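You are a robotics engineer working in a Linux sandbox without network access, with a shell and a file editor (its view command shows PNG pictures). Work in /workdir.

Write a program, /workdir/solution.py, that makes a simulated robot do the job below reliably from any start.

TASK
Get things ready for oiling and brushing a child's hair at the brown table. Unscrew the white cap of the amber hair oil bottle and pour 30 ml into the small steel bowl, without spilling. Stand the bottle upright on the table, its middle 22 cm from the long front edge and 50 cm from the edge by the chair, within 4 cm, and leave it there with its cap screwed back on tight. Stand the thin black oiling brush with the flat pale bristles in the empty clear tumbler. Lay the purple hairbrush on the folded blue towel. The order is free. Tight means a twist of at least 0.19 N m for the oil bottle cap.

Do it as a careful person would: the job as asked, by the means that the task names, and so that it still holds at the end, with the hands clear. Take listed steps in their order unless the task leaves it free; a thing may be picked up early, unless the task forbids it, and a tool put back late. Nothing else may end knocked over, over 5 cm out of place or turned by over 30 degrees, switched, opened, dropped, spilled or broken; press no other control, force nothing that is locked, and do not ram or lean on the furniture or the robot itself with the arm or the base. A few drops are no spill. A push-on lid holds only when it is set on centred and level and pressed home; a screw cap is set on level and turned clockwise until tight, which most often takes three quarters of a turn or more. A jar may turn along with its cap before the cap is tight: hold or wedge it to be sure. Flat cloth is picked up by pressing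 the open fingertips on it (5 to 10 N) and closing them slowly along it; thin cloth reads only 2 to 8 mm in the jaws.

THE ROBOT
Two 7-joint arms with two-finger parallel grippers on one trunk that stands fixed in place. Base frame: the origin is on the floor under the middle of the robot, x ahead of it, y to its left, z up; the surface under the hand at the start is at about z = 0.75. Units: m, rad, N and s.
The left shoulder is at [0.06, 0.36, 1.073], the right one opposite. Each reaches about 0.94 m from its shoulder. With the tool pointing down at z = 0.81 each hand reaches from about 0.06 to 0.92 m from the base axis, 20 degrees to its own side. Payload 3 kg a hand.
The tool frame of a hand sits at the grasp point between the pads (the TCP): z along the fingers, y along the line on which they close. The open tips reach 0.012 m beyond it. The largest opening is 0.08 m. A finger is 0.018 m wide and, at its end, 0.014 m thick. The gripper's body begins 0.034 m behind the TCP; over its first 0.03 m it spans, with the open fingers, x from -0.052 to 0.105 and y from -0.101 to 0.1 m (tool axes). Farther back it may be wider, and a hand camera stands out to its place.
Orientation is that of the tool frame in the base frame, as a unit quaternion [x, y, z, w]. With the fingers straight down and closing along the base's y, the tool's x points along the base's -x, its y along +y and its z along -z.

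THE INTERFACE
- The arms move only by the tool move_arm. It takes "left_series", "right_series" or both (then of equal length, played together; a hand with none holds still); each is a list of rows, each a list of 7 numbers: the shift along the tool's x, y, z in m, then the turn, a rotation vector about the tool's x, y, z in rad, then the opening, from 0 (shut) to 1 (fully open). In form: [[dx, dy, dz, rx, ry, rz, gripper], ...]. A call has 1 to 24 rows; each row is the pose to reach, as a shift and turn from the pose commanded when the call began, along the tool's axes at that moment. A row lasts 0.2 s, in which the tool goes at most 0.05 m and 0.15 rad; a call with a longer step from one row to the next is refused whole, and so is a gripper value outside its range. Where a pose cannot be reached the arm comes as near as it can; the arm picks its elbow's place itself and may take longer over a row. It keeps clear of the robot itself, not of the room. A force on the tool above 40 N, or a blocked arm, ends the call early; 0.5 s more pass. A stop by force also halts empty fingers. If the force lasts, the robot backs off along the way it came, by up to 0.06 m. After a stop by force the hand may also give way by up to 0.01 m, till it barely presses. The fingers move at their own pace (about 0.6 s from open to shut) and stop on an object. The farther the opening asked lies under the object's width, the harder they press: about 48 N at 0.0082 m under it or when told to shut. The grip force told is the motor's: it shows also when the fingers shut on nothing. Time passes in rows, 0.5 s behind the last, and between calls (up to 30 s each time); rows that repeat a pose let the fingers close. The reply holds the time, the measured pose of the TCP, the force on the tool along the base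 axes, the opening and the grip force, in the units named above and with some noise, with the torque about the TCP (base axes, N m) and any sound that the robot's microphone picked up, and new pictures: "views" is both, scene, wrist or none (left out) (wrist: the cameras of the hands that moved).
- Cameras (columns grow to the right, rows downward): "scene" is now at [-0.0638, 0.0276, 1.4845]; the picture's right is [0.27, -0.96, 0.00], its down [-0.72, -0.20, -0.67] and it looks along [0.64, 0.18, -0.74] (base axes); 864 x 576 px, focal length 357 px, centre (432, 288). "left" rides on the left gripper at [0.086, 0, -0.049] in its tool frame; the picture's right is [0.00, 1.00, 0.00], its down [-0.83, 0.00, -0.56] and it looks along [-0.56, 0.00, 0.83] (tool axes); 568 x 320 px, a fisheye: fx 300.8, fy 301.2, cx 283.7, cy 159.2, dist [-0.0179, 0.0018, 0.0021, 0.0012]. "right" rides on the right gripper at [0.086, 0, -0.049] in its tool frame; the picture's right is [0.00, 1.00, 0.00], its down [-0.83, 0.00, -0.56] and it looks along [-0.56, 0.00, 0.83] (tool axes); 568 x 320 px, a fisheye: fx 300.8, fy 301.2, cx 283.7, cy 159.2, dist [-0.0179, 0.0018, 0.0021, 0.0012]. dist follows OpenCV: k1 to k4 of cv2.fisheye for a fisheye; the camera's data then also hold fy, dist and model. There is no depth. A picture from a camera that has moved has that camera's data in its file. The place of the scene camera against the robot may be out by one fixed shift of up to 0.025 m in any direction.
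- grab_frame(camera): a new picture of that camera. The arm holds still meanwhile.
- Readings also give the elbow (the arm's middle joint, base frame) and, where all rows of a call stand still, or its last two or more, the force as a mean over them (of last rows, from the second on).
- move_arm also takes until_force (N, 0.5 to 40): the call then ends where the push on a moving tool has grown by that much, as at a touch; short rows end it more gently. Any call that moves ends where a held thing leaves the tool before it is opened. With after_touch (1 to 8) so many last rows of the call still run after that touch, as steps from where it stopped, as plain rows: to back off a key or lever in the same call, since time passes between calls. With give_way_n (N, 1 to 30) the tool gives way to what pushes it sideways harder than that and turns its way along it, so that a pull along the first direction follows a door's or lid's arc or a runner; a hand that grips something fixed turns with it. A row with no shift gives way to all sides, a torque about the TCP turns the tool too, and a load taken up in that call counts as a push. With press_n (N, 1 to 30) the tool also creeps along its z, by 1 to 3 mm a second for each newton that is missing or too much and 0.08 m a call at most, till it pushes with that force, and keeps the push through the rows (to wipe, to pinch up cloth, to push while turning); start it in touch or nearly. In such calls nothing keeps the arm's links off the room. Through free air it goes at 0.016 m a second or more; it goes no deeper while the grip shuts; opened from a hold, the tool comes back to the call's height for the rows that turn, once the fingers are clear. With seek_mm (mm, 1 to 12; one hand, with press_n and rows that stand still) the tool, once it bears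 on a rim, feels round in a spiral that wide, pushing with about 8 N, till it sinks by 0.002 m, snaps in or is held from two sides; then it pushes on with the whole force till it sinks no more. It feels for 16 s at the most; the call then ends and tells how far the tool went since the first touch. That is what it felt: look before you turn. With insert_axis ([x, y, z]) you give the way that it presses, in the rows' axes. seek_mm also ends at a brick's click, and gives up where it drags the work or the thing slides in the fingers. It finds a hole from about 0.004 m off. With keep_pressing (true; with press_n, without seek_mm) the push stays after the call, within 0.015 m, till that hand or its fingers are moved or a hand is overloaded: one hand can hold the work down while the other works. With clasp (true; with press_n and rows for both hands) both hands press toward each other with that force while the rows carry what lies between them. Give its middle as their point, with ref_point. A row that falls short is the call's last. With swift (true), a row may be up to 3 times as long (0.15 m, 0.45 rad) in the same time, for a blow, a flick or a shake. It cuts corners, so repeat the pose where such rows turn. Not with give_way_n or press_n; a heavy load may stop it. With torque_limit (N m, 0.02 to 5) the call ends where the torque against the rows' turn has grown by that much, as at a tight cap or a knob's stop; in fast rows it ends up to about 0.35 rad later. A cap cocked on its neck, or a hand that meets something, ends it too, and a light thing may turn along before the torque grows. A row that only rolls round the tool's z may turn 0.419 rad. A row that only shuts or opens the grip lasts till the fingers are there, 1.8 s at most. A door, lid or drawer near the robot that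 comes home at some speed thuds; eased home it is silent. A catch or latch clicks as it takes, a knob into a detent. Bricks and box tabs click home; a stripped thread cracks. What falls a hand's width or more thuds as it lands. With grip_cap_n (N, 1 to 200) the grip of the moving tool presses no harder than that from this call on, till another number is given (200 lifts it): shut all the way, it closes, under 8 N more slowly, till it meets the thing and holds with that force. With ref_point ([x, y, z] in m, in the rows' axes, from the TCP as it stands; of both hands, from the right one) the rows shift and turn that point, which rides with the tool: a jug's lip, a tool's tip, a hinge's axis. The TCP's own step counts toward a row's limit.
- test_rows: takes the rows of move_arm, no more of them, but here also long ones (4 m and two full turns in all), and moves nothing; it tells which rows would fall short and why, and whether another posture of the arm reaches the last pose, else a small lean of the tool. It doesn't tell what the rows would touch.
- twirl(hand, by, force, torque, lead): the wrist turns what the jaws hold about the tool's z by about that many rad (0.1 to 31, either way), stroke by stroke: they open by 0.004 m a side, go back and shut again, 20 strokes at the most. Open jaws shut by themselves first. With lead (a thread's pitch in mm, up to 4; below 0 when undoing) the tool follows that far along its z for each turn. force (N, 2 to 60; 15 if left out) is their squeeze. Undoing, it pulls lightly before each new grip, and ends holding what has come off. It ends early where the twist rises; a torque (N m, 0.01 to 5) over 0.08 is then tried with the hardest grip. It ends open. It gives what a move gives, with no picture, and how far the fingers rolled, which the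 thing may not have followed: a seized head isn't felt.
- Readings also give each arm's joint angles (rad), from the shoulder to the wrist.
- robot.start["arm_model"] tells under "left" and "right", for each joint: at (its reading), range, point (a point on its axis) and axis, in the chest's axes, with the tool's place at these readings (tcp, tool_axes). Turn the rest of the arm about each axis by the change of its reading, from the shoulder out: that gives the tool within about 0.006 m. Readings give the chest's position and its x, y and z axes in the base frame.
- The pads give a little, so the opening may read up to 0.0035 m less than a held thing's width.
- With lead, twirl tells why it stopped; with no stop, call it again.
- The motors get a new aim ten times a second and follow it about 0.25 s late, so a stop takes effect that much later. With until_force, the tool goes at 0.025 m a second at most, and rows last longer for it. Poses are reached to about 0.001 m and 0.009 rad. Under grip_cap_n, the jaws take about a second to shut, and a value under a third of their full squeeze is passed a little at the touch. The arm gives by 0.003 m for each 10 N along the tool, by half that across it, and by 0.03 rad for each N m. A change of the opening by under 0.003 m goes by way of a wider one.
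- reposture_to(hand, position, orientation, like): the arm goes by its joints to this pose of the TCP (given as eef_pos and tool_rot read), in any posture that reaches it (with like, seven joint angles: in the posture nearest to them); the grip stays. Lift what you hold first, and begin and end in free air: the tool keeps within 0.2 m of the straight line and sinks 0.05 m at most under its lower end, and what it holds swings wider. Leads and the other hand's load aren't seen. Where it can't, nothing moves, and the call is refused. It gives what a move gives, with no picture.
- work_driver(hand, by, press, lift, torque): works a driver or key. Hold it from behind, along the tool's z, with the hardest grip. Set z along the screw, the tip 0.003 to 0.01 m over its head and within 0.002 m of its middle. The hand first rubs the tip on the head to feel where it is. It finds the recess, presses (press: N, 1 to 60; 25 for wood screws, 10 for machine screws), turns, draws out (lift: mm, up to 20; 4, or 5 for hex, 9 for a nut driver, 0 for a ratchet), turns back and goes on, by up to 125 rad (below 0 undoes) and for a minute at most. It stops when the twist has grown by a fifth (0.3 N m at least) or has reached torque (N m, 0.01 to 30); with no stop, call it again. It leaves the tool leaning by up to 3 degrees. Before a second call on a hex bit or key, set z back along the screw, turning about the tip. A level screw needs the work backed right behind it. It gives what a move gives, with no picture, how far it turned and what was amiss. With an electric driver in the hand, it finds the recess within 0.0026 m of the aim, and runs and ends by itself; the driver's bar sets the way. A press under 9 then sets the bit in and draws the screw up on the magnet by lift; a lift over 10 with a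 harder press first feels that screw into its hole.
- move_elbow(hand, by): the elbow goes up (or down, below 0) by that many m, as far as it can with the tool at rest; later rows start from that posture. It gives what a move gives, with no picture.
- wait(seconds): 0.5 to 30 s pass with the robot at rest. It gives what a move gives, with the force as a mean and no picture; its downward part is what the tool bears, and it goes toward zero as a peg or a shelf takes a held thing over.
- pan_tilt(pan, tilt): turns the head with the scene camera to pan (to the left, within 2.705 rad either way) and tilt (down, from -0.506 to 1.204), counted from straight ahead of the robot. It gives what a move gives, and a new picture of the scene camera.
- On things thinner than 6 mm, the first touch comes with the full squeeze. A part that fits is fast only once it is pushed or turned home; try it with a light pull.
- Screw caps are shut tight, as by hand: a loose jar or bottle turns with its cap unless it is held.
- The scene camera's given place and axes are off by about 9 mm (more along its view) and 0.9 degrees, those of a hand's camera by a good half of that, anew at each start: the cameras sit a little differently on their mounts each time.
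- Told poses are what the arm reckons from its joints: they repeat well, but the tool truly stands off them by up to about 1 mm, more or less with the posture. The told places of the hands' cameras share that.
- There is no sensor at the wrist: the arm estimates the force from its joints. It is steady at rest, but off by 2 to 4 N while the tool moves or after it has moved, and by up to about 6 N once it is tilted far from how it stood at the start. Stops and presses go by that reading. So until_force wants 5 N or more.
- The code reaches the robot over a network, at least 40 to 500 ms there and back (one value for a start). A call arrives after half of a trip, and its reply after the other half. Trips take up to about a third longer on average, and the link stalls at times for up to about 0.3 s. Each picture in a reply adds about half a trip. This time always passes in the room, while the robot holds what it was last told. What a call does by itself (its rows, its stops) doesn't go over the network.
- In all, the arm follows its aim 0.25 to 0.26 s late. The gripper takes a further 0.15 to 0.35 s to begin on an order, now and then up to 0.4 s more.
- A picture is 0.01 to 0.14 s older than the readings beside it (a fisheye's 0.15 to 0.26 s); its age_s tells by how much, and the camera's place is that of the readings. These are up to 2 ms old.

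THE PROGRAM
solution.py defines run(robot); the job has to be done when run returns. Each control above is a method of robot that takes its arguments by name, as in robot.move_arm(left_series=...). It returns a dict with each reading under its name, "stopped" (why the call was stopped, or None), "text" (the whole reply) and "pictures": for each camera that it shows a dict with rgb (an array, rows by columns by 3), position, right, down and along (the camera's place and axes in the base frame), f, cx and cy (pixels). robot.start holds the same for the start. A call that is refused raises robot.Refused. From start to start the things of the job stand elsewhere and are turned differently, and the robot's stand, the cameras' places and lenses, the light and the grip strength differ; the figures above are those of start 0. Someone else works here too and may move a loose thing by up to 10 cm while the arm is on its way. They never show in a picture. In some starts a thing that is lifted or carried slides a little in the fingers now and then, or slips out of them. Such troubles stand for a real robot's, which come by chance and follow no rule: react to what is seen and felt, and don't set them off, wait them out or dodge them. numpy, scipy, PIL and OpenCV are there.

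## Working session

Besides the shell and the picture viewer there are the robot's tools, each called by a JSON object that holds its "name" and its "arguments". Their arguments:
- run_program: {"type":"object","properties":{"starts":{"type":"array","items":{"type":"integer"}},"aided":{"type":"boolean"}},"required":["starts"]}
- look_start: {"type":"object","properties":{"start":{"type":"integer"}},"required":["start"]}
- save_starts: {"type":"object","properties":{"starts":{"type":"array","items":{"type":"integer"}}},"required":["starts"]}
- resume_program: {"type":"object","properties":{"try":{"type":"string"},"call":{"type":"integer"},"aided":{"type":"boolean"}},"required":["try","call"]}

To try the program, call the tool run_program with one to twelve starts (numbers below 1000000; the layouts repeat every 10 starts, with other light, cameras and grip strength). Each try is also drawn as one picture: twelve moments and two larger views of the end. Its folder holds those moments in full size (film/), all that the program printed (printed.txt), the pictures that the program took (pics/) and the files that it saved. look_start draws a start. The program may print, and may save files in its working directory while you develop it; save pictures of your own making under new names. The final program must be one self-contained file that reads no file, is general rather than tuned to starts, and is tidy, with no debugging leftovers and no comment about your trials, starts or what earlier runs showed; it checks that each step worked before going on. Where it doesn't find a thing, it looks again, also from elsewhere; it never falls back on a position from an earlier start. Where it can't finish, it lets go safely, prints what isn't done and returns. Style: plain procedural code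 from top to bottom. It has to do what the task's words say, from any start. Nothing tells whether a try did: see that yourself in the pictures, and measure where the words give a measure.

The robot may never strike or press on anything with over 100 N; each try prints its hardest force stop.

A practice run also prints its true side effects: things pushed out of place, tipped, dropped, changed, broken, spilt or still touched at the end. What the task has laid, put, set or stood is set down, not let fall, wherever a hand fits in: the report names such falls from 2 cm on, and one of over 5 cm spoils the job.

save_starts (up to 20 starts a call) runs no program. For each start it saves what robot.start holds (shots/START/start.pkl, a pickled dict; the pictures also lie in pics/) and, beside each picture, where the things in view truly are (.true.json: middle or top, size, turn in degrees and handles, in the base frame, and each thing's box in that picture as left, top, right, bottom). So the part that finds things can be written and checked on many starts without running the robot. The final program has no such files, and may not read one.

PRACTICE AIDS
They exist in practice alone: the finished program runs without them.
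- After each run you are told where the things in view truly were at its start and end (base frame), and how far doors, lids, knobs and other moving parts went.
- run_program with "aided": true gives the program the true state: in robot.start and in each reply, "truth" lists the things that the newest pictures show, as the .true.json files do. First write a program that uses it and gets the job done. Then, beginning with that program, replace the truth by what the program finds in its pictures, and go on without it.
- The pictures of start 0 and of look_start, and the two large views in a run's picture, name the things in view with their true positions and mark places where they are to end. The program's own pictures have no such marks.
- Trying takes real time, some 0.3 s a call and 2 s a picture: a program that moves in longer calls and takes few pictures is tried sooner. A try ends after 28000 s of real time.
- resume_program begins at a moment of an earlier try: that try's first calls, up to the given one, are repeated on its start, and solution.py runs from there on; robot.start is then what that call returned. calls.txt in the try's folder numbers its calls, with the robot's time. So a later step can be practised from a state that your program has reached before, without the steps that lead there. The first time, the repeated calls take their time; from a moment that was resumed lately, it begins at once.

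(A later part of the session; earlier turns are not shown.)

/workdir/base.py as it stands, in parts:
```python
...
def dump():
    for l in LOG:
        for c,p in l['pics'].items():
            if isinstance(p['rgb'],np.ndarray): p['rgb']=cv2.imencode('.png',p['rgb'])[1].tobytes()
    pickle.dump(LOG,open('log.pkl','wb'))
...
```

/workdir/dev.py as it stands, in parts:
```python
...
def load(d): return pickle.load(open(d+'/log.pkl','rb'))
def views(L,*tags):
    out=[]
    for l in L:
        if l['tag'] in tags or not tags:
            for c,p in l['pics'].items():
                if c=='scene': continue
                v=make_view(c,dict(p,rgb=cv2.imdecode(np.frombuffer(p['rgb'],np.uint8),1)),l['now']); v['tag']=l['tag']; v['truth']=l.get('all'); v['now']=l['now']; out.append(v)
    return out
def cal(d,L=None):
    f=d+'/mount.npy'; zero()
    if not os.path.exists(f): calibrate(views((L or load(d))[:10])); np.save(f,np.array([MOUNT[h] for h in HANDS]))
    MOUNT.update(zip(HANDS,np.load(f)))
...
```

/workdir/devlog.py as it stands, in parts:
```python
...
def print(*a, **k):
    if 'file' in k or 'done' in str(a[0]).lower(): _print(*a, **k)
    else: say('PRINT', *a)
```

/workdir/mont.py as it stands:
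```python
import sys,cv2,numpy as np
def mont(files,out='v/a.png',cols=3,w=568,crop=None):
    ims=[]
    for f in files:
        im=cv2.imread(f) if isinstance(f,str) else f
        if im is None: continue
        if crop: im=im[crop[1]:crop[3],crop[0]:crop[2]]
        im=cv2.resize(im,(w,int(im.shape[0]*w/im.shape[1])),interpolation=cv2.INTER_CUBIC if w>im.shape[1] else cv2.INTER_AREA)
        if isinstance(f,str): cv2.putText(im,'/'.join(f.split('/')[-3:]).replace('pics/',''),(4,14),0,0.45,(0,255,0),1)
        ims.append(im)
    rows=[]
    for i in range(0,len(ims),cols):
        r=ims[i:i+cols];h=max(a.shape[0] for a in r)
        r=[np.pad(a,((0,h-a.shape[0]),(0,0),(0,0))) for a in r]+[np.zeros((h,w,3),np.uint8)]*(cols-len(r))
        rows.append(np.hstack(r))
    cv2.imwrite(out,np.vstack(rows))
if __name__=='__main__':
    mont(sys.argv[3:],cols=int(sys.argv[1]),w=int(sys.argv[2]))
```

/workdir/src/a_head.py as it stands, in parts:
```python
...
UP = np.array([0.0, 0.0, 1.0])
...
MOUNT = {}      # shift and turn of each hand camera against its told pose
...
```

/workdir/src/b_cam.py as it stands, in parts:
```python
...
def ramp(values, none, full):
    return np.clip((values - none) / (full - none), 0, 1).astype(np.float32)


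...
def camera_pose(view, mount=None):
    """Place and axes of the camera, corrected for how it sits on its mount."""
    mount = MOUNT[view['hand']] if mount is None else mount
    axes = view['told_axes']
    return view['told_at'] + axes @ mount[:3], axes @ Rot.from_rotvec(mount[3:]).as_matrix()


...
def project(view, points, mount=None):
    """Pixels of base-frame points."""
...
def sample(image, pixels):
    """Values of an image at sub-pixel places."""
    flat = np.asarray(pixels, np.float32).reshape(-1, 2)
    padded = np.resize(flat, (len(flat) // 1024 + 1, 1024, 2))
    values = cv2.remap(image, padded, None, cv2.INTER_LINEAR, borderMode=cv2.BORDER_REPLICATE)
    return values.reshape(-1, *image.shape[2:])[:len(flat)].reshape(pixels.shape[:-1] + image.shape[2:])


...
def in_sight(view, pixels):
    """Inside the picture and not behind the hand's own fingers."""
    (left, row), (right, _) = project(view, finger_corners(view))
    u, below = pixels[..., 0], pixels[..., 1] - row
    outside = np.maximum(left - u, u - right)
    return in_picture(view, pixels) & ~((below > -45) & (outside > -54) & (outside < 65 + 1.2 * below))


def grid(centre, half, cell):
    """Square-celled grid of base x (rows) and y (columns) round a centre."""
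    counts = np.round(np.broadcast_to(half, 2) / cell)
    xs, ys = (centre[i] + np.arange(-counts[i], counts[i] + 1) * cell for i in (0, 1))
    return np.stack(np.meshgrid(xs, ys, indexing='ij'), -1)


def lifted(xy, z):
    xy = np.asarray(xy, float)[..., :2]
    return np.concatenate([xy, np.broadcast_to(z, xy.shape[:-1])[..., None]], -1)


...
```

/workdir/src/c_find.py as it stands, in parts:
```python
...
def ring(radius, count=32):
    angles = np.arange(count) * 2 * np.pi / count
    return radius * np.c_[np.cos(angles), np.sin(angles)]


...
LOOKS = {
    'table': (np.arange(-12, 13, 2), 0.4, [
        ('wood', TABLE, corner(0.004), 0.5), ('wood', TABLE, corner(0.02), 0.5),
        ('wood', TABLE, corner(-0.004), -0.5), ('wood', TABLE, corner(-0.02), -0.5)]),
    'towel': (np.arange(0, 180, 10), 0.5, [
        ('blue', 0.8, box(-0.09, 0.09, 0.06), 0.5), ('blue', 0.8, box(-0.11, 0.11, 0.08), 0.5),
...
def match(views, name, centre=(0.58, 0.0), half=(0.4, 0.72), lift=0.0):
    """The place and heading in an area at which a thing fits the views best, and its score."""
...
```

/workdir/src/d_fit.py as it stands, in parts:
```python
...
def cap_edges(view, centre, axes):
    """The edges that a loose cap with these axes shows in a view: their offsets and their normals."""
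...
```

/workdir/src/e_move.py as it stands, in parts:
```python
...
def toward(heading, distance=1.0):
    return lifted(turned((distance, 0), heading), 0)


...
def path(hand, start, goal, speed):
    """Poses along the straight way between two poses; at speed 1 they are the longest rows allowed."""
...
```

View /workdir/v/a.png

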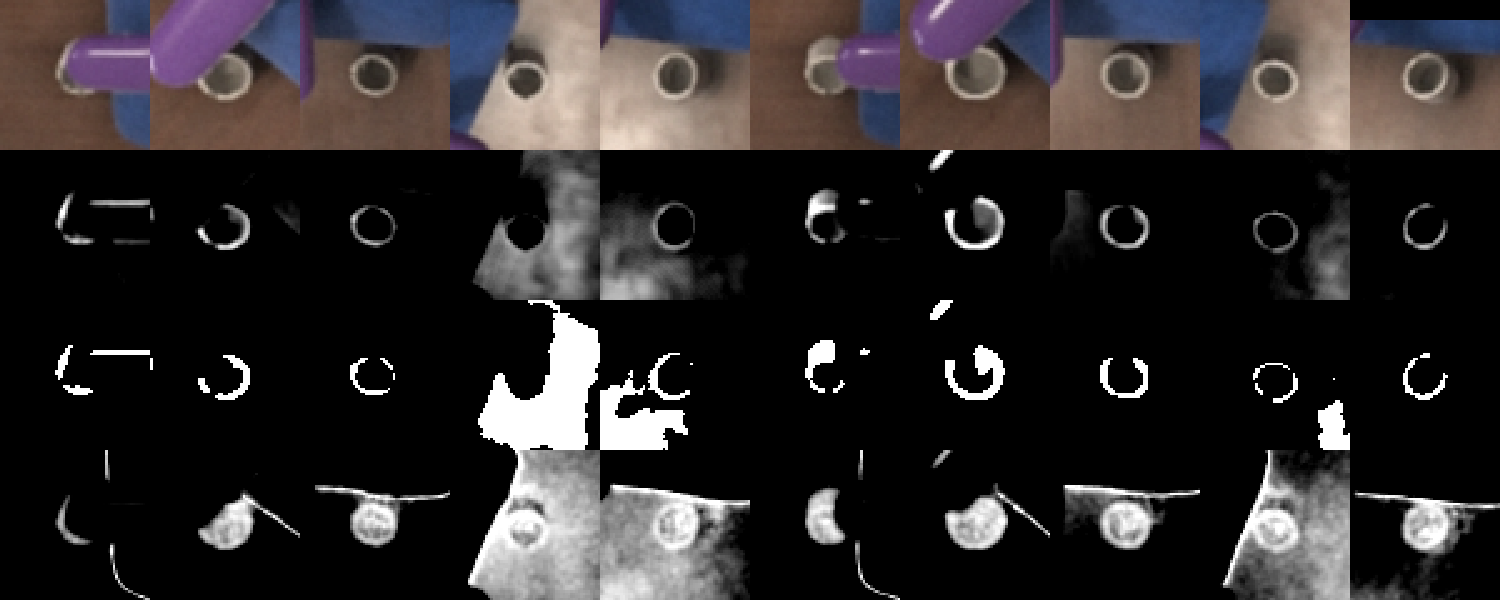

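```bash
cd /workdir; cat > t61.py <<'E'
from dev import *
import os
out=[]
for d in sorted(glob.glob('runs/01[589]*')+glob.glob('runs/02*')):
    if not os.path.exists(d+'/log.pkl'): continue
    L=load(d)
    src=d
    if len(L)<12 or 'survey' not in L[0]['tag']:
        src='runs/015_start1' if d.endswith('start1') else None
        if src is None: continue
    try: cal(src)
    except Exception as e: print(d,'nocal',e); continue
    n=0
    for i,l in enumerate(L):
        t=l['all'].get('oil bottle cap')
        if t is None or t['centre'][2]>0.78 or 'left' not in l['pics']: continue
        if not any(k in l['tag'] for k in('come_over','inspect_cap','seek_cap')): continue
        out.append(dict(run=d,i=i,l=l,mount=MOUNT['left'].copy(),t=t)); n+=1
    print(d,n,set((tuple(np.round(o['t']['centre'][:2],2)),o['t']['tilt']) for o in out if o['run']==d) if n else '')
pickle.dump(out,open('capviews.pkl','wb'))
E
python3 t61.py 2>&1 | sed 's/np.float64//g'
```

```text
runs/015_start1 11 {(((0.46), (0.15)), 180)}
runs/015_start2 2 {(((0.52), (0.07)), 0)}
runs/015_start3 0 
runs/018_start1 0 
runs/019_start3 4 {(((0.45), (-0.02)), 0)}
runs/019_start4 4 {(((0.55), (0.08)), 0)}
runs/019_start5 4 {(((0.55), (0.0)), 0)}
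runs/020_start6 4 {(((0.51), (0.05)), 0)}
runs/020_start7 4 {(((0.48), (0.04)), 0)}
runs/020_start8 0 
runs/024_start6 4 {(((0.5), (0.06)), 0)}
runs/024_start8 25 {(((0.57), (-0.13)), 90), (((0.46), (0.01)), 90), (((0.52), (0.06)), 0), (((0.53), (0.06)), 180), (((0.53), (0.06)), 0)}
runs/024_start9 92 {(((0.51), (0.09)), 0)}
runs/025_start10 4 {(((0.55), (0.14)), 0)}
runs/025_start11 4 {(((0.52), (0.06)), 0)}
runs/025_start16 4 {(((0.51), (0.07)), 0)}
runs/025_start19 33 {(((0.52), (0.2)), 180)}
```

```bash
cd /workdir; cat > t62.py <<'E'
from dev import *
exec(open('src/e_move.py').read())
C=pickle.load(open('capviews.pkl','rb'))
def V(o):
    MOUNT['left']=o['mount']; return views([o['l']])[0]
rows=[]
for o in C:
    if 'look_around' in o['l']['tag'] and o['run'].endswith('start9') and o['i']>120: continue
    v=V(o); c=np.array(o['t']['centre']); p=project(v,c)
    if not in_sight(v,p) : continue
    ins=project(v,lifted(c[:2]+np.r_[ring(0.004,8),ring(0.008,16)],0.768)); out=project(v,lifted(c[:2]+ring(0.024),0.76))
    print(o['run'][5:],o['i'],o['l']['tag'][:22],o['t']['tilt'],'d %.2f'%np.linalg.norm(camera_pose(v)[0]-c),' '.join('%s %.2f/%.2f'%(k,sample(v[k],ins).mean(),sample(v[k],out).mean()) for k in('grey','light','white')))
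E
python3 t62.py | awk 'NR%2==0' | cut -c1-130
```

```text
015_start2 69 look_again<come_over 0 d 0.29 grey 1.00/0.00 light 0.98/0.07 white 1.00/0.00
019_start3 56 look_again<come_over 0 d 0.28 grey 1.00/0.00 light 1.00/-0.01 white 1.00/0.00
019_start3 58 close_views<inspect_ca 0 d 0.14 grey 1.00/0.00 light 0.82/-0.24 white 1.00/0.00
019_start4 56 look_again<come_over 0 d 0.28 grey 1.00/0.00 light 1.01/0.08 white 1.00/0.00
019_start4 58 close_views<inspect_ca 0 d 0.13 grey 0.86/0.01 light 0.75/-0.15 white 1.00/0.04
019_start5 59 look_again<come_over 0 d 0.28 grey 1.00/0.22 light 0.93/0.13 white 1.00/0.00
019_start5 61 close_views<inspect_ca 0 d 0.13 grey 1.00/0.02 light 0.77/-0.14 white 1.00/0.00
020_start6 75 look_again<come_over 0 d 0.27 grey 1.00/0.20 light 0.95/0.15 white 1.00/0.00
020_start6 77 close_views<inspect_ca 0 d 0.13 grey 1.00/0.00 light 0.79/-0.17 white 1.00/0.00
020_start7 73 look_again<come_over 0 d 0.28 grey 1.00/0.68 light 0.96/0.17 white 1.00/0.00
020_start7 75 close_views<inspect_ca 0 d 0.14 grey 1.00/0.21 light 0.76/-0.15 white 1.00/0.07
024_start6 83 look_again<come_over 0 d 0.28 grey 1.00/0.00 light 1.03/-0.01 white 1.00/0.00
024_start6 85 close_views<inspect_ca 0 d 0.13 grey 1.00/0.00 light 0.55/-0.39 white 1.00/0.00
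024_start8 73 look_again<come_over 0 d 0.28 grey 1.00/0.03 light 0.98/-0.01 white 1.00/0.00
024_start8 75 close_views<inspect_ca 0 d 0.13 grey 1.00/0.14 light 0.69/-0.23 white 1.00/0.00
024_start8 77 look_around<seek_cap 90 d 0.61 grey 1.00/0.19 light 0.94/0.10 white 1.00/0.19
024_start8 81 look_around<seek_cap 90 d 0.52 grey 1.00/0.12 light 0.89/0.09 white 0.98/0.12
024_start8 83 look_again<come_over 90 d 0.16 grey 1.00/0.00 light 0.72/-0.12 white 1.00/0.00
024_start8 85 close_views<inspect_ca 90 d 0.13 grey 1.00/0.05 light 0.73/-0.07 white 1.00/0.04
024_start8 88 look_again<come_over 180 d 0.16 grey 1.00/0.00 light -0.39/-0.22 white 1.00/0.00
024_start8 90 close_views<inspect_ca 180 d 0.13 grey 1.00/0.07 light -0.21/-0.09 white 1.00/0.04
024_start8 93 look_again<come_over 90 d 0.15 grey 1.00/0.09 light 0.78/-0.09 white 1.00/0.00
024_start8 95 close_views<inspect_ca 90 d 0.13 grey 1.00/0.12 light 0.70/0.01 white 1.00/0.05
024_start8 98 look_again<come_over 0 d 0.16 grey 1.00/0.01 light 0.58/-0.24 white 1.00/0.00
024_start8 100 close_views<inspect_ca 0 d 0.13 grey 1.00/0.02 light 0.59/-0.20 white 1.00/0.00
024_start9 102 look_again<come_over 0 d 0.16 grey 1.00/0.11 light 0.69/-0.13 white 1.00/0.00
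024_start9 104 close_views<inspect_ca 0 d 0.13 grey 1.00/0.20 light 0.79/-0.00 white 1.00/0.05
024_start9 106 look_around<seek_cap 0 d 0.41 grey 1.00/0.12 light 0.94/-0.02 white 1.00/0.12
024_start9 109 look_around<seek_cap 0 d 0.43 grey 1.00/0.96 light 1.03/0.57 white 0.99/0.00
024_start9 111 look_again<come_over 0 d 0.16 grey 1.00/0.12 light 0.69/-0.13 white 1.00/0.00
024_start9 113 close_views<inspect_ca 0 d 0.13 grey 1.00/0.19 light 0.79/0.00 white 1.00/0.02
024_start9 115 look_around<seek_cap 0 d 0.37 grey 1.00/0.00 light 0.98/-0.08 white 1.00/0.00
024_start9 117 look_around<seek_cap 0 d 0.46 grey 1.00/1.00 light 1.09/0.71 white 0.98/0.05
024_start9 119 look_again<come_over 0 d 0.27 grey 1.00/0.34 light 0.95/0.13 white 1.00/0.00
024_start9 121 close_views<inspect_ca 0 d 0.13 grey 1.00/0.12 light 0.76/-0.14 white 1.00/0.09
024_start9 123 look_again<come_over 0 d 0.28 grey 1.00/0.33 light 0.97/0.13 white 1.00/0.00
024_start9 125 close_views<inspect_ca 0 d 0.13 grey 1.00/0.14 light 0.75/-0.13 white 1.00/0.08
024_start9 132 look_again<come_over 0 d 0.27 grey 1.00/0.36 light 0.95/0.13 white 1.00/0.00
024_start9 134 close_views<inspect_ca 0 d 0.13 grey 1.00/0.14 light 0.76/-0.11 white 1.00/0.09
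024_start9 141 look_again<come_over 0 d 0.27 grey 1.00/0.35 light 0.95/0.13 white 1.00/0.00
024_start9 143 close_views<inspect_ca 0 d 0.13 grey 1.00/0.13 light 0.77/-0.12 white 1.00/0.09
024_start9 169 look_again<come_over 0 d 0.31 grey 1.00/0.37 light 1.09/0.26 white 1.00/0.00
024_start9 194 look_again<come_over 0 d 0.31 grey 1.00/0.37 light 1.09/0.27 white 1.00/0.00
024_start9 198 look_again<come_over 0 d 0.28 grey 1.00/0.34 light 0.94/0.13 white 1.00/0.00
024_start9 200 close_views<inspect_ca 0 d 0.13 grey 1.00/0.14 light 0.75/-0.13 white 1.00/0.10
024_start9 207 look_again<come_over 0 d 0.27 grey 1.00/0.36 light 0.95/0.13 white 1.00/0.00
024_start9 209 close_views<inspect_ca 0 d 0.13 grey 1.00/0.13 light 0.75/-0.13 white 1.00/0.08
024_start9 216 look_again<come_over 0 d 0.27 grey 1.00/0.34 light 0.95/0.12 white 1.00/0.00
024_start9 218 close_views<inspect_ca 0 d 0.13 grey 1.00/0.14 light 0.75/-0.12 white 1.00/0.09
024_start9 220 look_again<come_over 0 d 0.28 grey 1.00/0.34 light 0.92/0.14 white 1.00/0.00
024_start9 222 close_views<inspect_ca 0 d 0.13 grey 1.00/0.15 light 0.77/-0.09 white 1.00/0.11
024_start9 229 look_again<come_over 0 d 0.27 grey 1.00/0.36 light 0.95/0.14 white 1.00/0.00
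024_start9 231 close_views<inspect_ca 0 d 0.13 grey 1.00/0.15 light 0.75/-0.11 white 1.00/0.10
024_start9 238 look_again<come_over 0 d 0.27 grey 1.00/0.35 light 0.95/0.13 white 1.00/0.00
024_start9 240 close_views<inspect_ca 0 d 0.13 grey 1.00/0.11 light 0.75/-0.14 white 1.00/0.06
025_start10 77 look_again<come_over 0 d 0.28 grey 1.00/0.00 light 1.04/0.01 white 1.00/0.00
025_start10 79 close_views<inspect_ca 0 d 0.14 grey 1.00/0.00 light 0.80/-0.04 white 1.00/0.00
025_start11 69 look_again<come_over 0 d 0.28 grey 1.00/0.23 light 0.95/0.17 white 1.00/0.00
025_start11 71 close_views<inspect_ca 0 d 0.13 grey 1.00/0.15 light 0.75/-0.05 white 1.00/0.13
025_start16 66 look_again<come_over 0 d 0.27 grey 1.00/0.00 light 0.98/-0.05 white 1.00/0.00
025_start16 68 close_views<inspect_ca 0 d 0.13 grey 1.00/0.00 light 0.61/-0.36 white 1.00/0.00
025_start19 62 look_again<come_over 180 d 0.28 grey 0.86/0.03 light 0.04/-0.36 white 1.00/0.00
025_start19 64 look_around<seek_cap 180 d 0.36 grey 0.68/0.01 light 0.08/0.06 white 0.20/0.00
025_start19 66 look_around<seek_cap 180 d 0.44 grey 0.84/0.63 light 0.09/0.61 white 0.00/0.56
025_start19 68 look_around<seek_cap 180 d 0.42 grey 0.65/0.01 light 0.06/-0.17 white 0.05/0.02
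025_start19 70 look_around<seek_cap 180 d 0.40 grey 0.78/0.06 light 0.14/0.24 white 0.21/0.00
025_start19 72 look_around<seek_cap 180 d 0.42 grey 0.84/0.06 light -0.06/0.00 white 0.10/0.00
025_start19 74 look_again<come_over 180 d 0.41 grey 0.73/0.14 light -0.28/0.11 white 0.04/0.00
025_start19 76 look_around<seek_cap 180 d 0.41 grey 0.47/0.02 light 0.15/-0.04 white 0.10/0.02
025_start19 78 look_around<seek_cap 180 d 0.42 grey 0.74/0.09 light -0.00/0.24 white 1.00/0.00
025_start19 80 look_around<seek_cap 180 d 0.42 grey 0.79/0.23 light -0.02/0.16 white 0.06/0.00
025_start19 82 look_around<seek_cap 180 d 0.43 grey 0.10/0.01 light 0.21/-0.03 white 0.10/0.02
025_start19 84 look_around<seek_cap 180 d 0.43 grey 0.70/0.05 light -0.03/0.18 white 1.00/0.00
025_start19 86 look_around<seek_cap 180 d 0.42 grey 0.87/0.42 light 0.10/0.35 white 0.03/0.15
025_start19 88 look_around<seek_cap 180 d 0.33 grey 0.79/0.01 light 0.11/-0.05 white 0.37/0.00
025_start19 90 look_around<seek_cap 180 d 0.44 grey 0.88/0.41 light 0.15/0.36 white 0.00/0.00
025_start19 92 look_again<come_over 180 d 0.33 grey 0.37/0.01 light -0.14/-0.18 white 0.00/0.00
025_start19 94 look_again<come_over 180 d 0.39 grey 0.86/0.07 light -0.11/-0.38 white 0.07/0.00
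```

```bash
cd /workdir; cat > t63.py <<'E'
from dev import *
exec(open('src/e_move.py').read())
C=pickle.load(open('capviews.pkl','rb'))
def V(o):
    MOUNT['left']=o['mount']; return views([o['l']])[0]
def fit(views, near):
    spots = grid(near, 0.025, 0.001).reshape(-1, 1, 2)
    grey = sum(sample(view['grey'], project(view, lifted(spots + ring(0.007, 12), 0.768))).mean(1) for view in views) / len(views)
    order = np.argsort(np.linalg.norm(spots[:, 0] - near[:2], axis=1) - 0.05 * grey)[:300]
    places = np.concatenate([lifted(spots[order], z) for z in (0.7595, 0.761, 0.7625)])
    g=np.tile(grey[order],3)
    logs = [np.log(cv2.GaussianBlur(view['rgb'], (0, 0), 0.8) + 10) for view in views]
    fits = []
    for heading in (None, *range(0, 180, 10)):
        axes = np.eye(3) if heading is None else np.c_[UP, np.cross(toward(heading), UP), toward(heading)]
        score = 0
        for view, picture in zip(views, logs):
            points, normals = cap_edges(view, places.mean((0, 1)), axes)
            pixels = project(view, places + points)
            step = sample(picture, pixels + 1.5 * normals) - sample(picture, pixels - 1.5 * normals)
            score = score + ramp(np.linalg.norm(step, axis=-1), 0.1, 0.3).mean(1) / len(views)
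        score=score*ramp(g,0.3,0.7)
        fits.append((score.max(), places[score.argmax(), 0], heading))
    score, centre, heading = max(fits, key=lambda fit: fit[0])
    rim, inside = (np.mean([sample(view['light'], project(view, lifted(centre[:2] + ring(radius), 0.772)))
                            for view in views]) for radius in (0.0108, 0.005))
    return score,centre, 'lying' if heading is not None else 'upturned' if rim - inside > 0.2 else 'upright', heading
rng=np.random.default_rng(0)
if __name__=='__main__':
  for o in C:
    if 'look_around' in o['l']['tag'] or (o['run'].endswith('start9') and o['i']>105): continue
    v=V(o); c=np.array(o['t']['centre']); p=project(v,c)
    if not in_sight(v,p) : continue
    t=time.process_time(); r=fit([v],c[:2]+rng.uniform(-.008,.008,2)); t=time.process_time()-t
    print(o['run'][5:],o['i'],o['l']['tag'][:11],o['t']['tilt'],'d %.2f'%np.linalg.norm(camera_pose(v)[0]-c),'%.2f'%r[0],np.round((r[1]-c)[:2]*1000),r[2],r[3],'%.1fs'%t)
E
python3 t63.py
```

```text
015_start1 68 look_again< 180 d 0.29 0.90 [7. 1.] lying 0 0.4s
015_start2 69 look_again< 0 d 0.29 0.99 [-0.  0.] upright None 0.3s
015_start2 70 look_again< 0 d 0.17 1.00 [0. 3.] upright None 0.4s
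019_start3 56 look_again< 0 d 0.28 1.00 [-1.  1.] upright None 0.3s
019_start3 57 look_again< 0 d 0.16 1.00 [-1. -0.] upright None 0.3s
019_start3 58 close_views 0 d 0.14 1.00 [-1. -2.] upright None 0.3s
019_start3 59 close_views 0 d 0.14 1.00 [-1. -0.] upright None 0.4s
019_start4 56 look_again< 0 d 0.28 0.99 [-0. -0.] upright None 0.4s
019_start4 57 look_again< 0 d 0.16 1.00 [ 1. -0.] upright None 0.4s
019_start4 58 close_views 0 d 0.13 1.00 [-0. -1.] upright None 0.4s
019_start4 59 close_views 0 d 0.14 0.99 [ 0. -1.] upright None 0.4s
019_start5 59 look_again< 0 d 0.28 0.95 [-0.  0.] upright None 0.4s
019_start5 60 look_again< 0 d 0.16 1.00 [1. 3.] upright None 0.4s
019_start5 61 close_views 0 d 0.13 1.00 [-1.  2.] upright None 0.4s
019_start5 62 close_views 0 d 0.13 0.99 [1. 3.] upright None 0.4s
020_start6 75 look_again< 0 d 0.27 0.95 [ 0. -2.] upright None 0.3s
020_start6 76 look_again< 0 d 0.16 1.00 [ 0. -0.] upright None 0.4s
020_start6 77 close_views 0 d 0.13 1.00 [-2.  1.] upright None 0.3s
020_start6 78 close_views 0 d 0.13 1.00 [1. 0.] upright None 0.4s
020_start7 73 look_again< 0 d 0.28 0.95 [ 2. -0.] upright None 0.4s
020_start7 74 look_again< 0 d 0.16 1.00 [1. 1.] upright None 0.4s
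020_start7 75 close_views 0 d 0.14 1.00 [-0.  1.] upright None 0.3s
020_start7 76 close_views 0 d 0.14 1.00 [1. 1.] upright None 0.3s
024_start6 83 look_again< 0 d 0.28 1.00 [-2. -1.] upright None 0.4s
024_start6 84 look_again< 0 d 0.16 1.00 [-1.  0.] upright None 0.3s
024_start6 85 close_views 0 d 0.13 0.97 [-1. -1.] upright None 0.4s
024_start6 86 close_views 0 d 0.13 1.00 [ 0. -0.] upright None 0.4s
024_start8 73 look_again< 0 d 0.28 1.00 [-2. -1.] upright None 0.4s
024_start8 74 look_again< 0 d 0.16 1.00 [0. 1.] upright None 0.3s
024_start8 75 close_views 0 d 0.13 1.00 [-0.  1.] upright None 0.4s
024_start8 76 close_views 0 d 0.13 1.00 [0. 1.] upright None 0.4s
024_start8 82 look_again< 90 d 0.27 0.94 [-2.  0.] lying 130 0.4s
024_start8 83 look_again< 90 d 0.16 0.95 [-0.  1.] lying 40 0.4s
024_start8 84 close_views 90 d 0.13 0.93 [-1.  1.] lying 40 0.4s
024_start8 85 close_views 90 d 0.13 0.95 [-0.  1.] lying 40 0.3s
024_start8 87 look_again< 180 d 0.27 1.00 [-1.  1.] upturned None 0.3s
024_start8 88 look_again< 180 d 0.16 1.00 [-1.  2.] upturned None 0.3s
024_start8 89 close_views 180 d 0.13 0.98 [-0. -0.] upturned None 0.4s
024_start8 90 close_views 180 d 0.13 0.99 [-0. -0.] upturned None 0.3s
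024_start8 92 look_again< 90 d 0.27 0.96 [0. 0.] upright None 0.4s
024_start8 93 look_again< 90 d 0.15 0.93 [-1. -2.] lying 140 0.3s
024_start8 94 close_views 90 d 0.13 0.99 [-2.  1.] lying 140 0.4s
024_start8 95 close_views 90 d 0.13 0.93 [-0. -1.] lying 140 0.3s
024_start8 97 look_again< 0 d 0.27 1.00 [-3. -0.] upright None 0.3s
024_start8 98 look_again< 0 d 0.16 1.00 [-1.  3.] upright None 0.3s
024_start8 99 close_views 0 d 0.13 1.00 [-1.  0.] upright None 0.4s
024_start8 100 close_views 0 d 0.13 1.00 [-1.  2.] upright None 0.4s
024_start9 101 look_again< 0 d 0.27 0.95 [ 2. -2.] upright None 0.4s
024_start9 102 look_again< 0 d 0.16 1.00 [0. 1.] upright None 0.4s
024_start9 103 close_views 0 d 0.13 1.00 [-1. -1.] upright None 0.4s
024_start9 104 close_views 0 d 0.13 1.00 [ 1. -0.] upright None 0.4s
025_start10 77 look_again< 0 d 0.28 1.00 [-0.  2.] upright None 0.3s
025_start10 78 look_again< 0 d 0.17 1.00 [-3.  3.] upright None 0.4s
025_start10 79 close_views 0 d 0.14 0.98 [-1.  1.] upright None 0.4s
025_start10 80 close_views 0 d 0.14 1.00 [-2.  2.] upright None 0.3s
025_start11 69 look_again< 0 d 0.28 0.94 [ 2. -2.] upright None 0.3s
025_start11 70 look_again< 0 d 0.16 1.00 [3. 1.] upright None 0.4s
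025_start11 71 close_views 0 d 0.13 0.99 [ 0. -1.] upright None 0.4s
025_start11 72 close_views 0 d 0.13 1.00 [2. 2.] upright None 0.4s
025_start16 66 look_again< 0 d 0.27 1.00 [-1. -1.] upright None 0.4s
025_start16 67 look_again< 0 d 0.16 1.00 [-0. -0.] upright None 0.4s
025_start16 68 close_views 0 d 0.13 0.95 [ 0. -1.] upright None 0.4s
025_start16 69 close_views 0 d 0.13 0.99 [-2.  2.] upright None 0.4s
025_start19 62 look_again< 180 d 0.28 0.99 [-1.  2.] upright None 0.4s
025_start19 73 look_again< 180 d 0.40 0.82 [-2. -1.] upturned None 0.4s
025_start19 74 look_again< 180 d 0.41 0.75 [ 0. -1.] upturned None 0.4s
025_start19 75 look_again< 180 d 0.34 0.79 [-2. -0.] lying 150 0.4s
025_start19 81 look_again< 180 d 0.39 0.97 [-0. -1.] upright None 0.3s
025_start19 92 look_again< 180 d 0.33 0.39 [-4. -2.] lying 140 0.4s
025_start19 93 look_again< 180 d 0.24 0.80 [ 0. -0.] lying 170 0.3s
025_start19 94 look_again< 180 d 0.39 0.99 [-2.  1.] upturned None 0.4s
```

```bash
cd /workdir; cat > t64.py <<'E'
from t63 import *
LOOKS['cap']=([0],0.6,[('grey', 0.768, np.r_[ring(0.004, 8), ring(0.009, 16)], 1.0), ('grey', 0.765, ring(0.022), -0.8)])
for d,idx in (('runs/025_start19',63),('runs/025_start19',68),('runs/025_start19',76),('runs/024_start8',77),('runs/024_start9',105),('runs/024_start9',114)):
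    L=load(d); cal(d,L); Vs=views(L[idx:idx+5]); c=np.array(L[idx+4]['all']['oil bottle cap']['centre'])
    print(d,idx,c)
    for k in range(8):
        t=time.process_time()
        p,s=match(Vs,'cap',(0.56,0.05),(0.25,0.45))
        for view in Vs: cv2.circle(view['hidden'], project(view, lifted(p, 0.76)).astype(int).tolist(), 20, 1, -1)
        seen=[v for v in Vs if in_sight(v,project(v,lifted(p,0.76)))]
        r=fit(seen,p) if seen else [0,0,0]
        print('   ',p[:2],'%.2f'%s,len(seen),'edge %.2f'%r[0],r[2],'TRUE' if np.linalg.norm(p[:2]-c[:2])<0.015 else '','%.1f'%(time.process_time()-t))
E
python3 t64.py
```

```text
runs/025_start19 63 [0.524 0.195 0.761]
    [ 0.535 -0.119] 0.53 2 edge 0.60 lying  0.9
    [ 0.555 -0.069] 0.59 3 edge 0.74 upright  1.4
    [ 0.52  -0.049] 0.67 3 edge 0.52 lying  1.3
    [ 0.496 -0.086] 0.66 3 edge 0.45 lying  1.3
    [0.693 0.242] 0.53 5 edge 0.62 lying  2.0
    [0.688 0.365] 0.53 4 edge 0.49 lying  1.7
    [0.641 0.426] 0.50 4 edge 0.58 lying  1.7
    [0.716 0.343] 0.49 4 edge 0.47 lying  1.6
runs/025_start19 68 [0.524 0.195 0.761]
    [0.525 0.197] 0.68 5 edge 0.83 upturned TRUE 1.8
    [0.641 0.423] 0.53 3 edge 0.57 lying  1.1
    [ 0.536 -0.05 ] 0.50 4 edge 0.57 lying  1.3
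    [0.717 0.34 ] 0.51 4 edge 0.48 lying  1.3
    [0.688 0.365] 0.52 4 edge 0.52 lying  1.5
    [ 0.528 -0.113] 0.49 3 edge 0.59 lying  1.1
    [ 0.558 -0.082] 0.63 3 edge 0.74 lying  1.1
    [ 0.494 -0.091] 0.59 3 edge 0.45 lying  1.1
runs/025_start19 76 [0.524 0.195 0.761]
    [0.524 0.198] 0.59 5 edge 0.81 upturned TRUE 1.7
    [0.641 0.425] 0.52 3 edge 0.58 lying  1.1
    [0.717 0.341] 0.52 4 edge 0.48 lying  1.5
    [0.686 0.366] 0.50 4 edge 0.48 lying  1.5
    [ 0.54  -0.051] 0.50 3 edge 0.64 lying  1.1
    [ 0.51  -0.048] 0.49 3 edge 0.51 lying  1.1
    [0.61  0.454] 0.47 3 edge 0.46 lying  1.1
    [0.69  0.244] 0.47 5 edge 0.51 lying  1.8
runs/024_start8 77 [ 0.573 -0.132  0.763]
    [ 0.571 -0.131] 0.87 3 edge 0.94 upright TRUE 1.2
    [0.717 0.146] 0.61 5 edge 0.49 upright  1.7
    [0.638 0.318] 0.60 4 edge 0.44 lying  1.4
    [0.67  0.292] 0.67 5 edge 0.48 lying  1.7
    [0.747 0.384] 0.59 4 edge 0.34 lying  1.4
    [0.715 0.411] 0.66 4 edge 0.45 lying  1.4
    [0.554 0.409] 0.58 3 edge 0.55 lying  1.0
    [0.592 0.376] 0.57 4 edge 0.53 lying  1.4
runs/024_start9 105 [0.509 0.091 0.761]
    [ 0.371 -0.168] 0.64 2 edge 0.94 lying  0.8
    [0.673 0.294] 0.60 5 edge 0.33 upright  1.5
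    [0.719 0.34 ] 0.61 4 edge 0.49 lying  1.2
    [0.689 0.364] 0.69 4 edge 0.46 lying  1.2
    [0.796 0.43 ] 0.59 4 edge 0.35 lying  1.1
    [0.765 0.456] 0.66 4 edge 0.53 lying  1.1
    [0.641 0.423] 0.59 4 edge 0.55 lying  1.2
    [0.608 0.451] 0.60 3 edge 0.53 lying  0.9
runs/024_start9 114 [0.509 0.091 0.761]
    [0.719 0.337] 0.62 4 edge 0.50 lying  1.2
    [0.688 0.362] 0.68 4 edge 0.48 lying  1.2
    [0.641 0.42 ] 0.61 2 edge 0.58 lying  0.7
    [0.795 0.428] 0.60 4 edge 0.36 lying  1.3
    [0.764 0.453] 0.66 3 edge 0.46 lying  1.0
    [0.508 0.091] 0.60 5 edge 0.95 upright TRUE 1.5
    [ 0.374 -0.17 ] 0.59 3 edge 0.81 lying  1.0
    [0.672 0.293] 0.59 4 edge 0.35 lying  1.2
```

```bash
cd /workdir; cat > t64.py <<'E'
from t63 import *
disc=np.r_[ring(0.004, 8), ring(0.009, 16)]
LOOKS['cap']=([0],0.6,[('grey', 0.768, disc, 1.0), ('grey', 0.765, ring(0.022), -0.8),('bristly', 0.768, disc, 0.3), ('bristly', 0.765, ring(0.022), -0.6)])
for d,idx in (('runs/025_start19',63),('runs/025_start19',68),('runs/025_start19',76),('runs/025_start19',82),('runs/025_start19',87),('runs/024_start8',77),('runs/024_start9',105),('runs/024_start9',114)):
    L=load(d); cal(d,L); Vs=views(L[idx:idx+5]); c=np.array(L[idx+4]['all']['oil bottle cap']['centre'])
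    R=[]
    for k in range(14):
        p,s=match(Vs,'cap',(0.56,0.05),(0.25,0.45))
        for view in Vs: cv2.circle(view['hidden'], project(view, lifted(p, 0.76)).astype(int).tolist(), 20, 1, -1)
        seen=[v for v in Vs if in_sight(v,project(v,lifted(p,0.76)))]
        r=fit(seen,p) if seen else [0,0,0]
        R.append((round(r[0],2),k,round(s,2),tuple(np.round(p[:2],2).tolist()),'TRUE' if np.linalg.norm(p[:2]-c[:2])<0.015 else ''))
    print(d,idx,[(float(a),b,float(s),p,t) for a,b,s,p,t in sorted(R)[::-1][:4]])
E
python3 t64.py
```

```text
runs/025_start19 63 [(0.7699999809265137, 3, 0.6000000238418579, (0.55, -0.06), ''), (0.7400000095367432, 10, 0.44999998807907104, (0.52, 0.2), 'TRUE'), (0.6299999952316284, 0, 0.6399999856948853, (0.69, 0.24), ''), (0.5899999737739563, 2, 0.5099999904632568, (0.53, -0.12), '')]
runs/025_start19 68 [(0.8299999833106995, 0, 0.7200000286102295, (0.52, 0.2), 'TRUE'), (0.699999988079071, 8, 0.5199999809265137, (0.55, -0.06), ''), (0.5899999737739563, 6, 0.5, (0.52, -0.11), ''), (0.5699999928474426, 2, 0.5600000023841858, (0.64, 0.42), '')]
runs/025_start19 76 [(0.8100000023841858, 0, 0.6100000143051147, (0.52, 0.2), 'TRUE'), (0.7699999809265137, 7, 0.46000000834465027, (0.55, -0.08), ''), (0.6399999856948853, 10, 0.5400000214576721, (0.5, -0.1), ''), (0.6200000047683716, 9, 0.550000011920929, (0.54, -0.12), '')]
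runs/025_start19 82 [(0.7699999809265137, 10, 0.4399999976158142, (0.52, 0.2), 'TRUE'), (0.7200000286102295, 4, 0.5099999904632568, (0.55, -0.06), ''), (0.6299999952316284, 6, 0.550000011920929, (0.54, -0.12), ''), (0.5899999737739563, 0, 0.6299999952316284, (0.69, 0.24), '')]
runs/025_start19 87 [(0.8299999833106995, 0, 0.7200000286102295, (0.52, 0.2), 'TRUE'), (0.6800000071525574, 6, 0.5199999809265137, (0.53, -0.11), ''), (0.6700000166893005, 8, 0.5400000214576721, (0.55, -0.06), ''), (0.5600000023841858, 2, 0.5600000023841858, (0.64, 0.42), '')]
runs/024_start8 77 [(0.9399999976158142, 0, 1.1399999856948853, (0.57, -0.13), 'TRUE'), (0.550000011920929, 7, 0.5899999737739563, (0.55, 0.41), ''), (0.5400000214576721, 9, 0.550000011920929, (0.75, 0.12), ''), (0.5299999713897705, 8, 0.5799999833106995, (0.59, 0.38), '')]
runs/024_start9 105 [(0.9700000286102295, 0, 0.8199999928474426, (0.51, 0.09), 'TRUE'), (0.9399999976158142, 8, 0.550000011920929, (0.37, -0.17), ''), (0.7799999713897705, 9, 0.5400000214576721, (0.55, -0.06), ''), (0.6299999952316284, 10, 0.5600000023841858, (0.53, -0.12), '')]
runs/024_start9 114 [(0.949999988079071, 0, 0.8399999737739563, (0.51, 0.09), 'TRUE'), (0.8100000023841858, 8, 0.550000011920929, (0.38, -0.17), ''), (0.75, 11, 0.5099999904632568, (0.55, -0.07), ''), (0.6100000143051147, 9, 0.5199999809265137, (0.52, -0.12), '')]
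```

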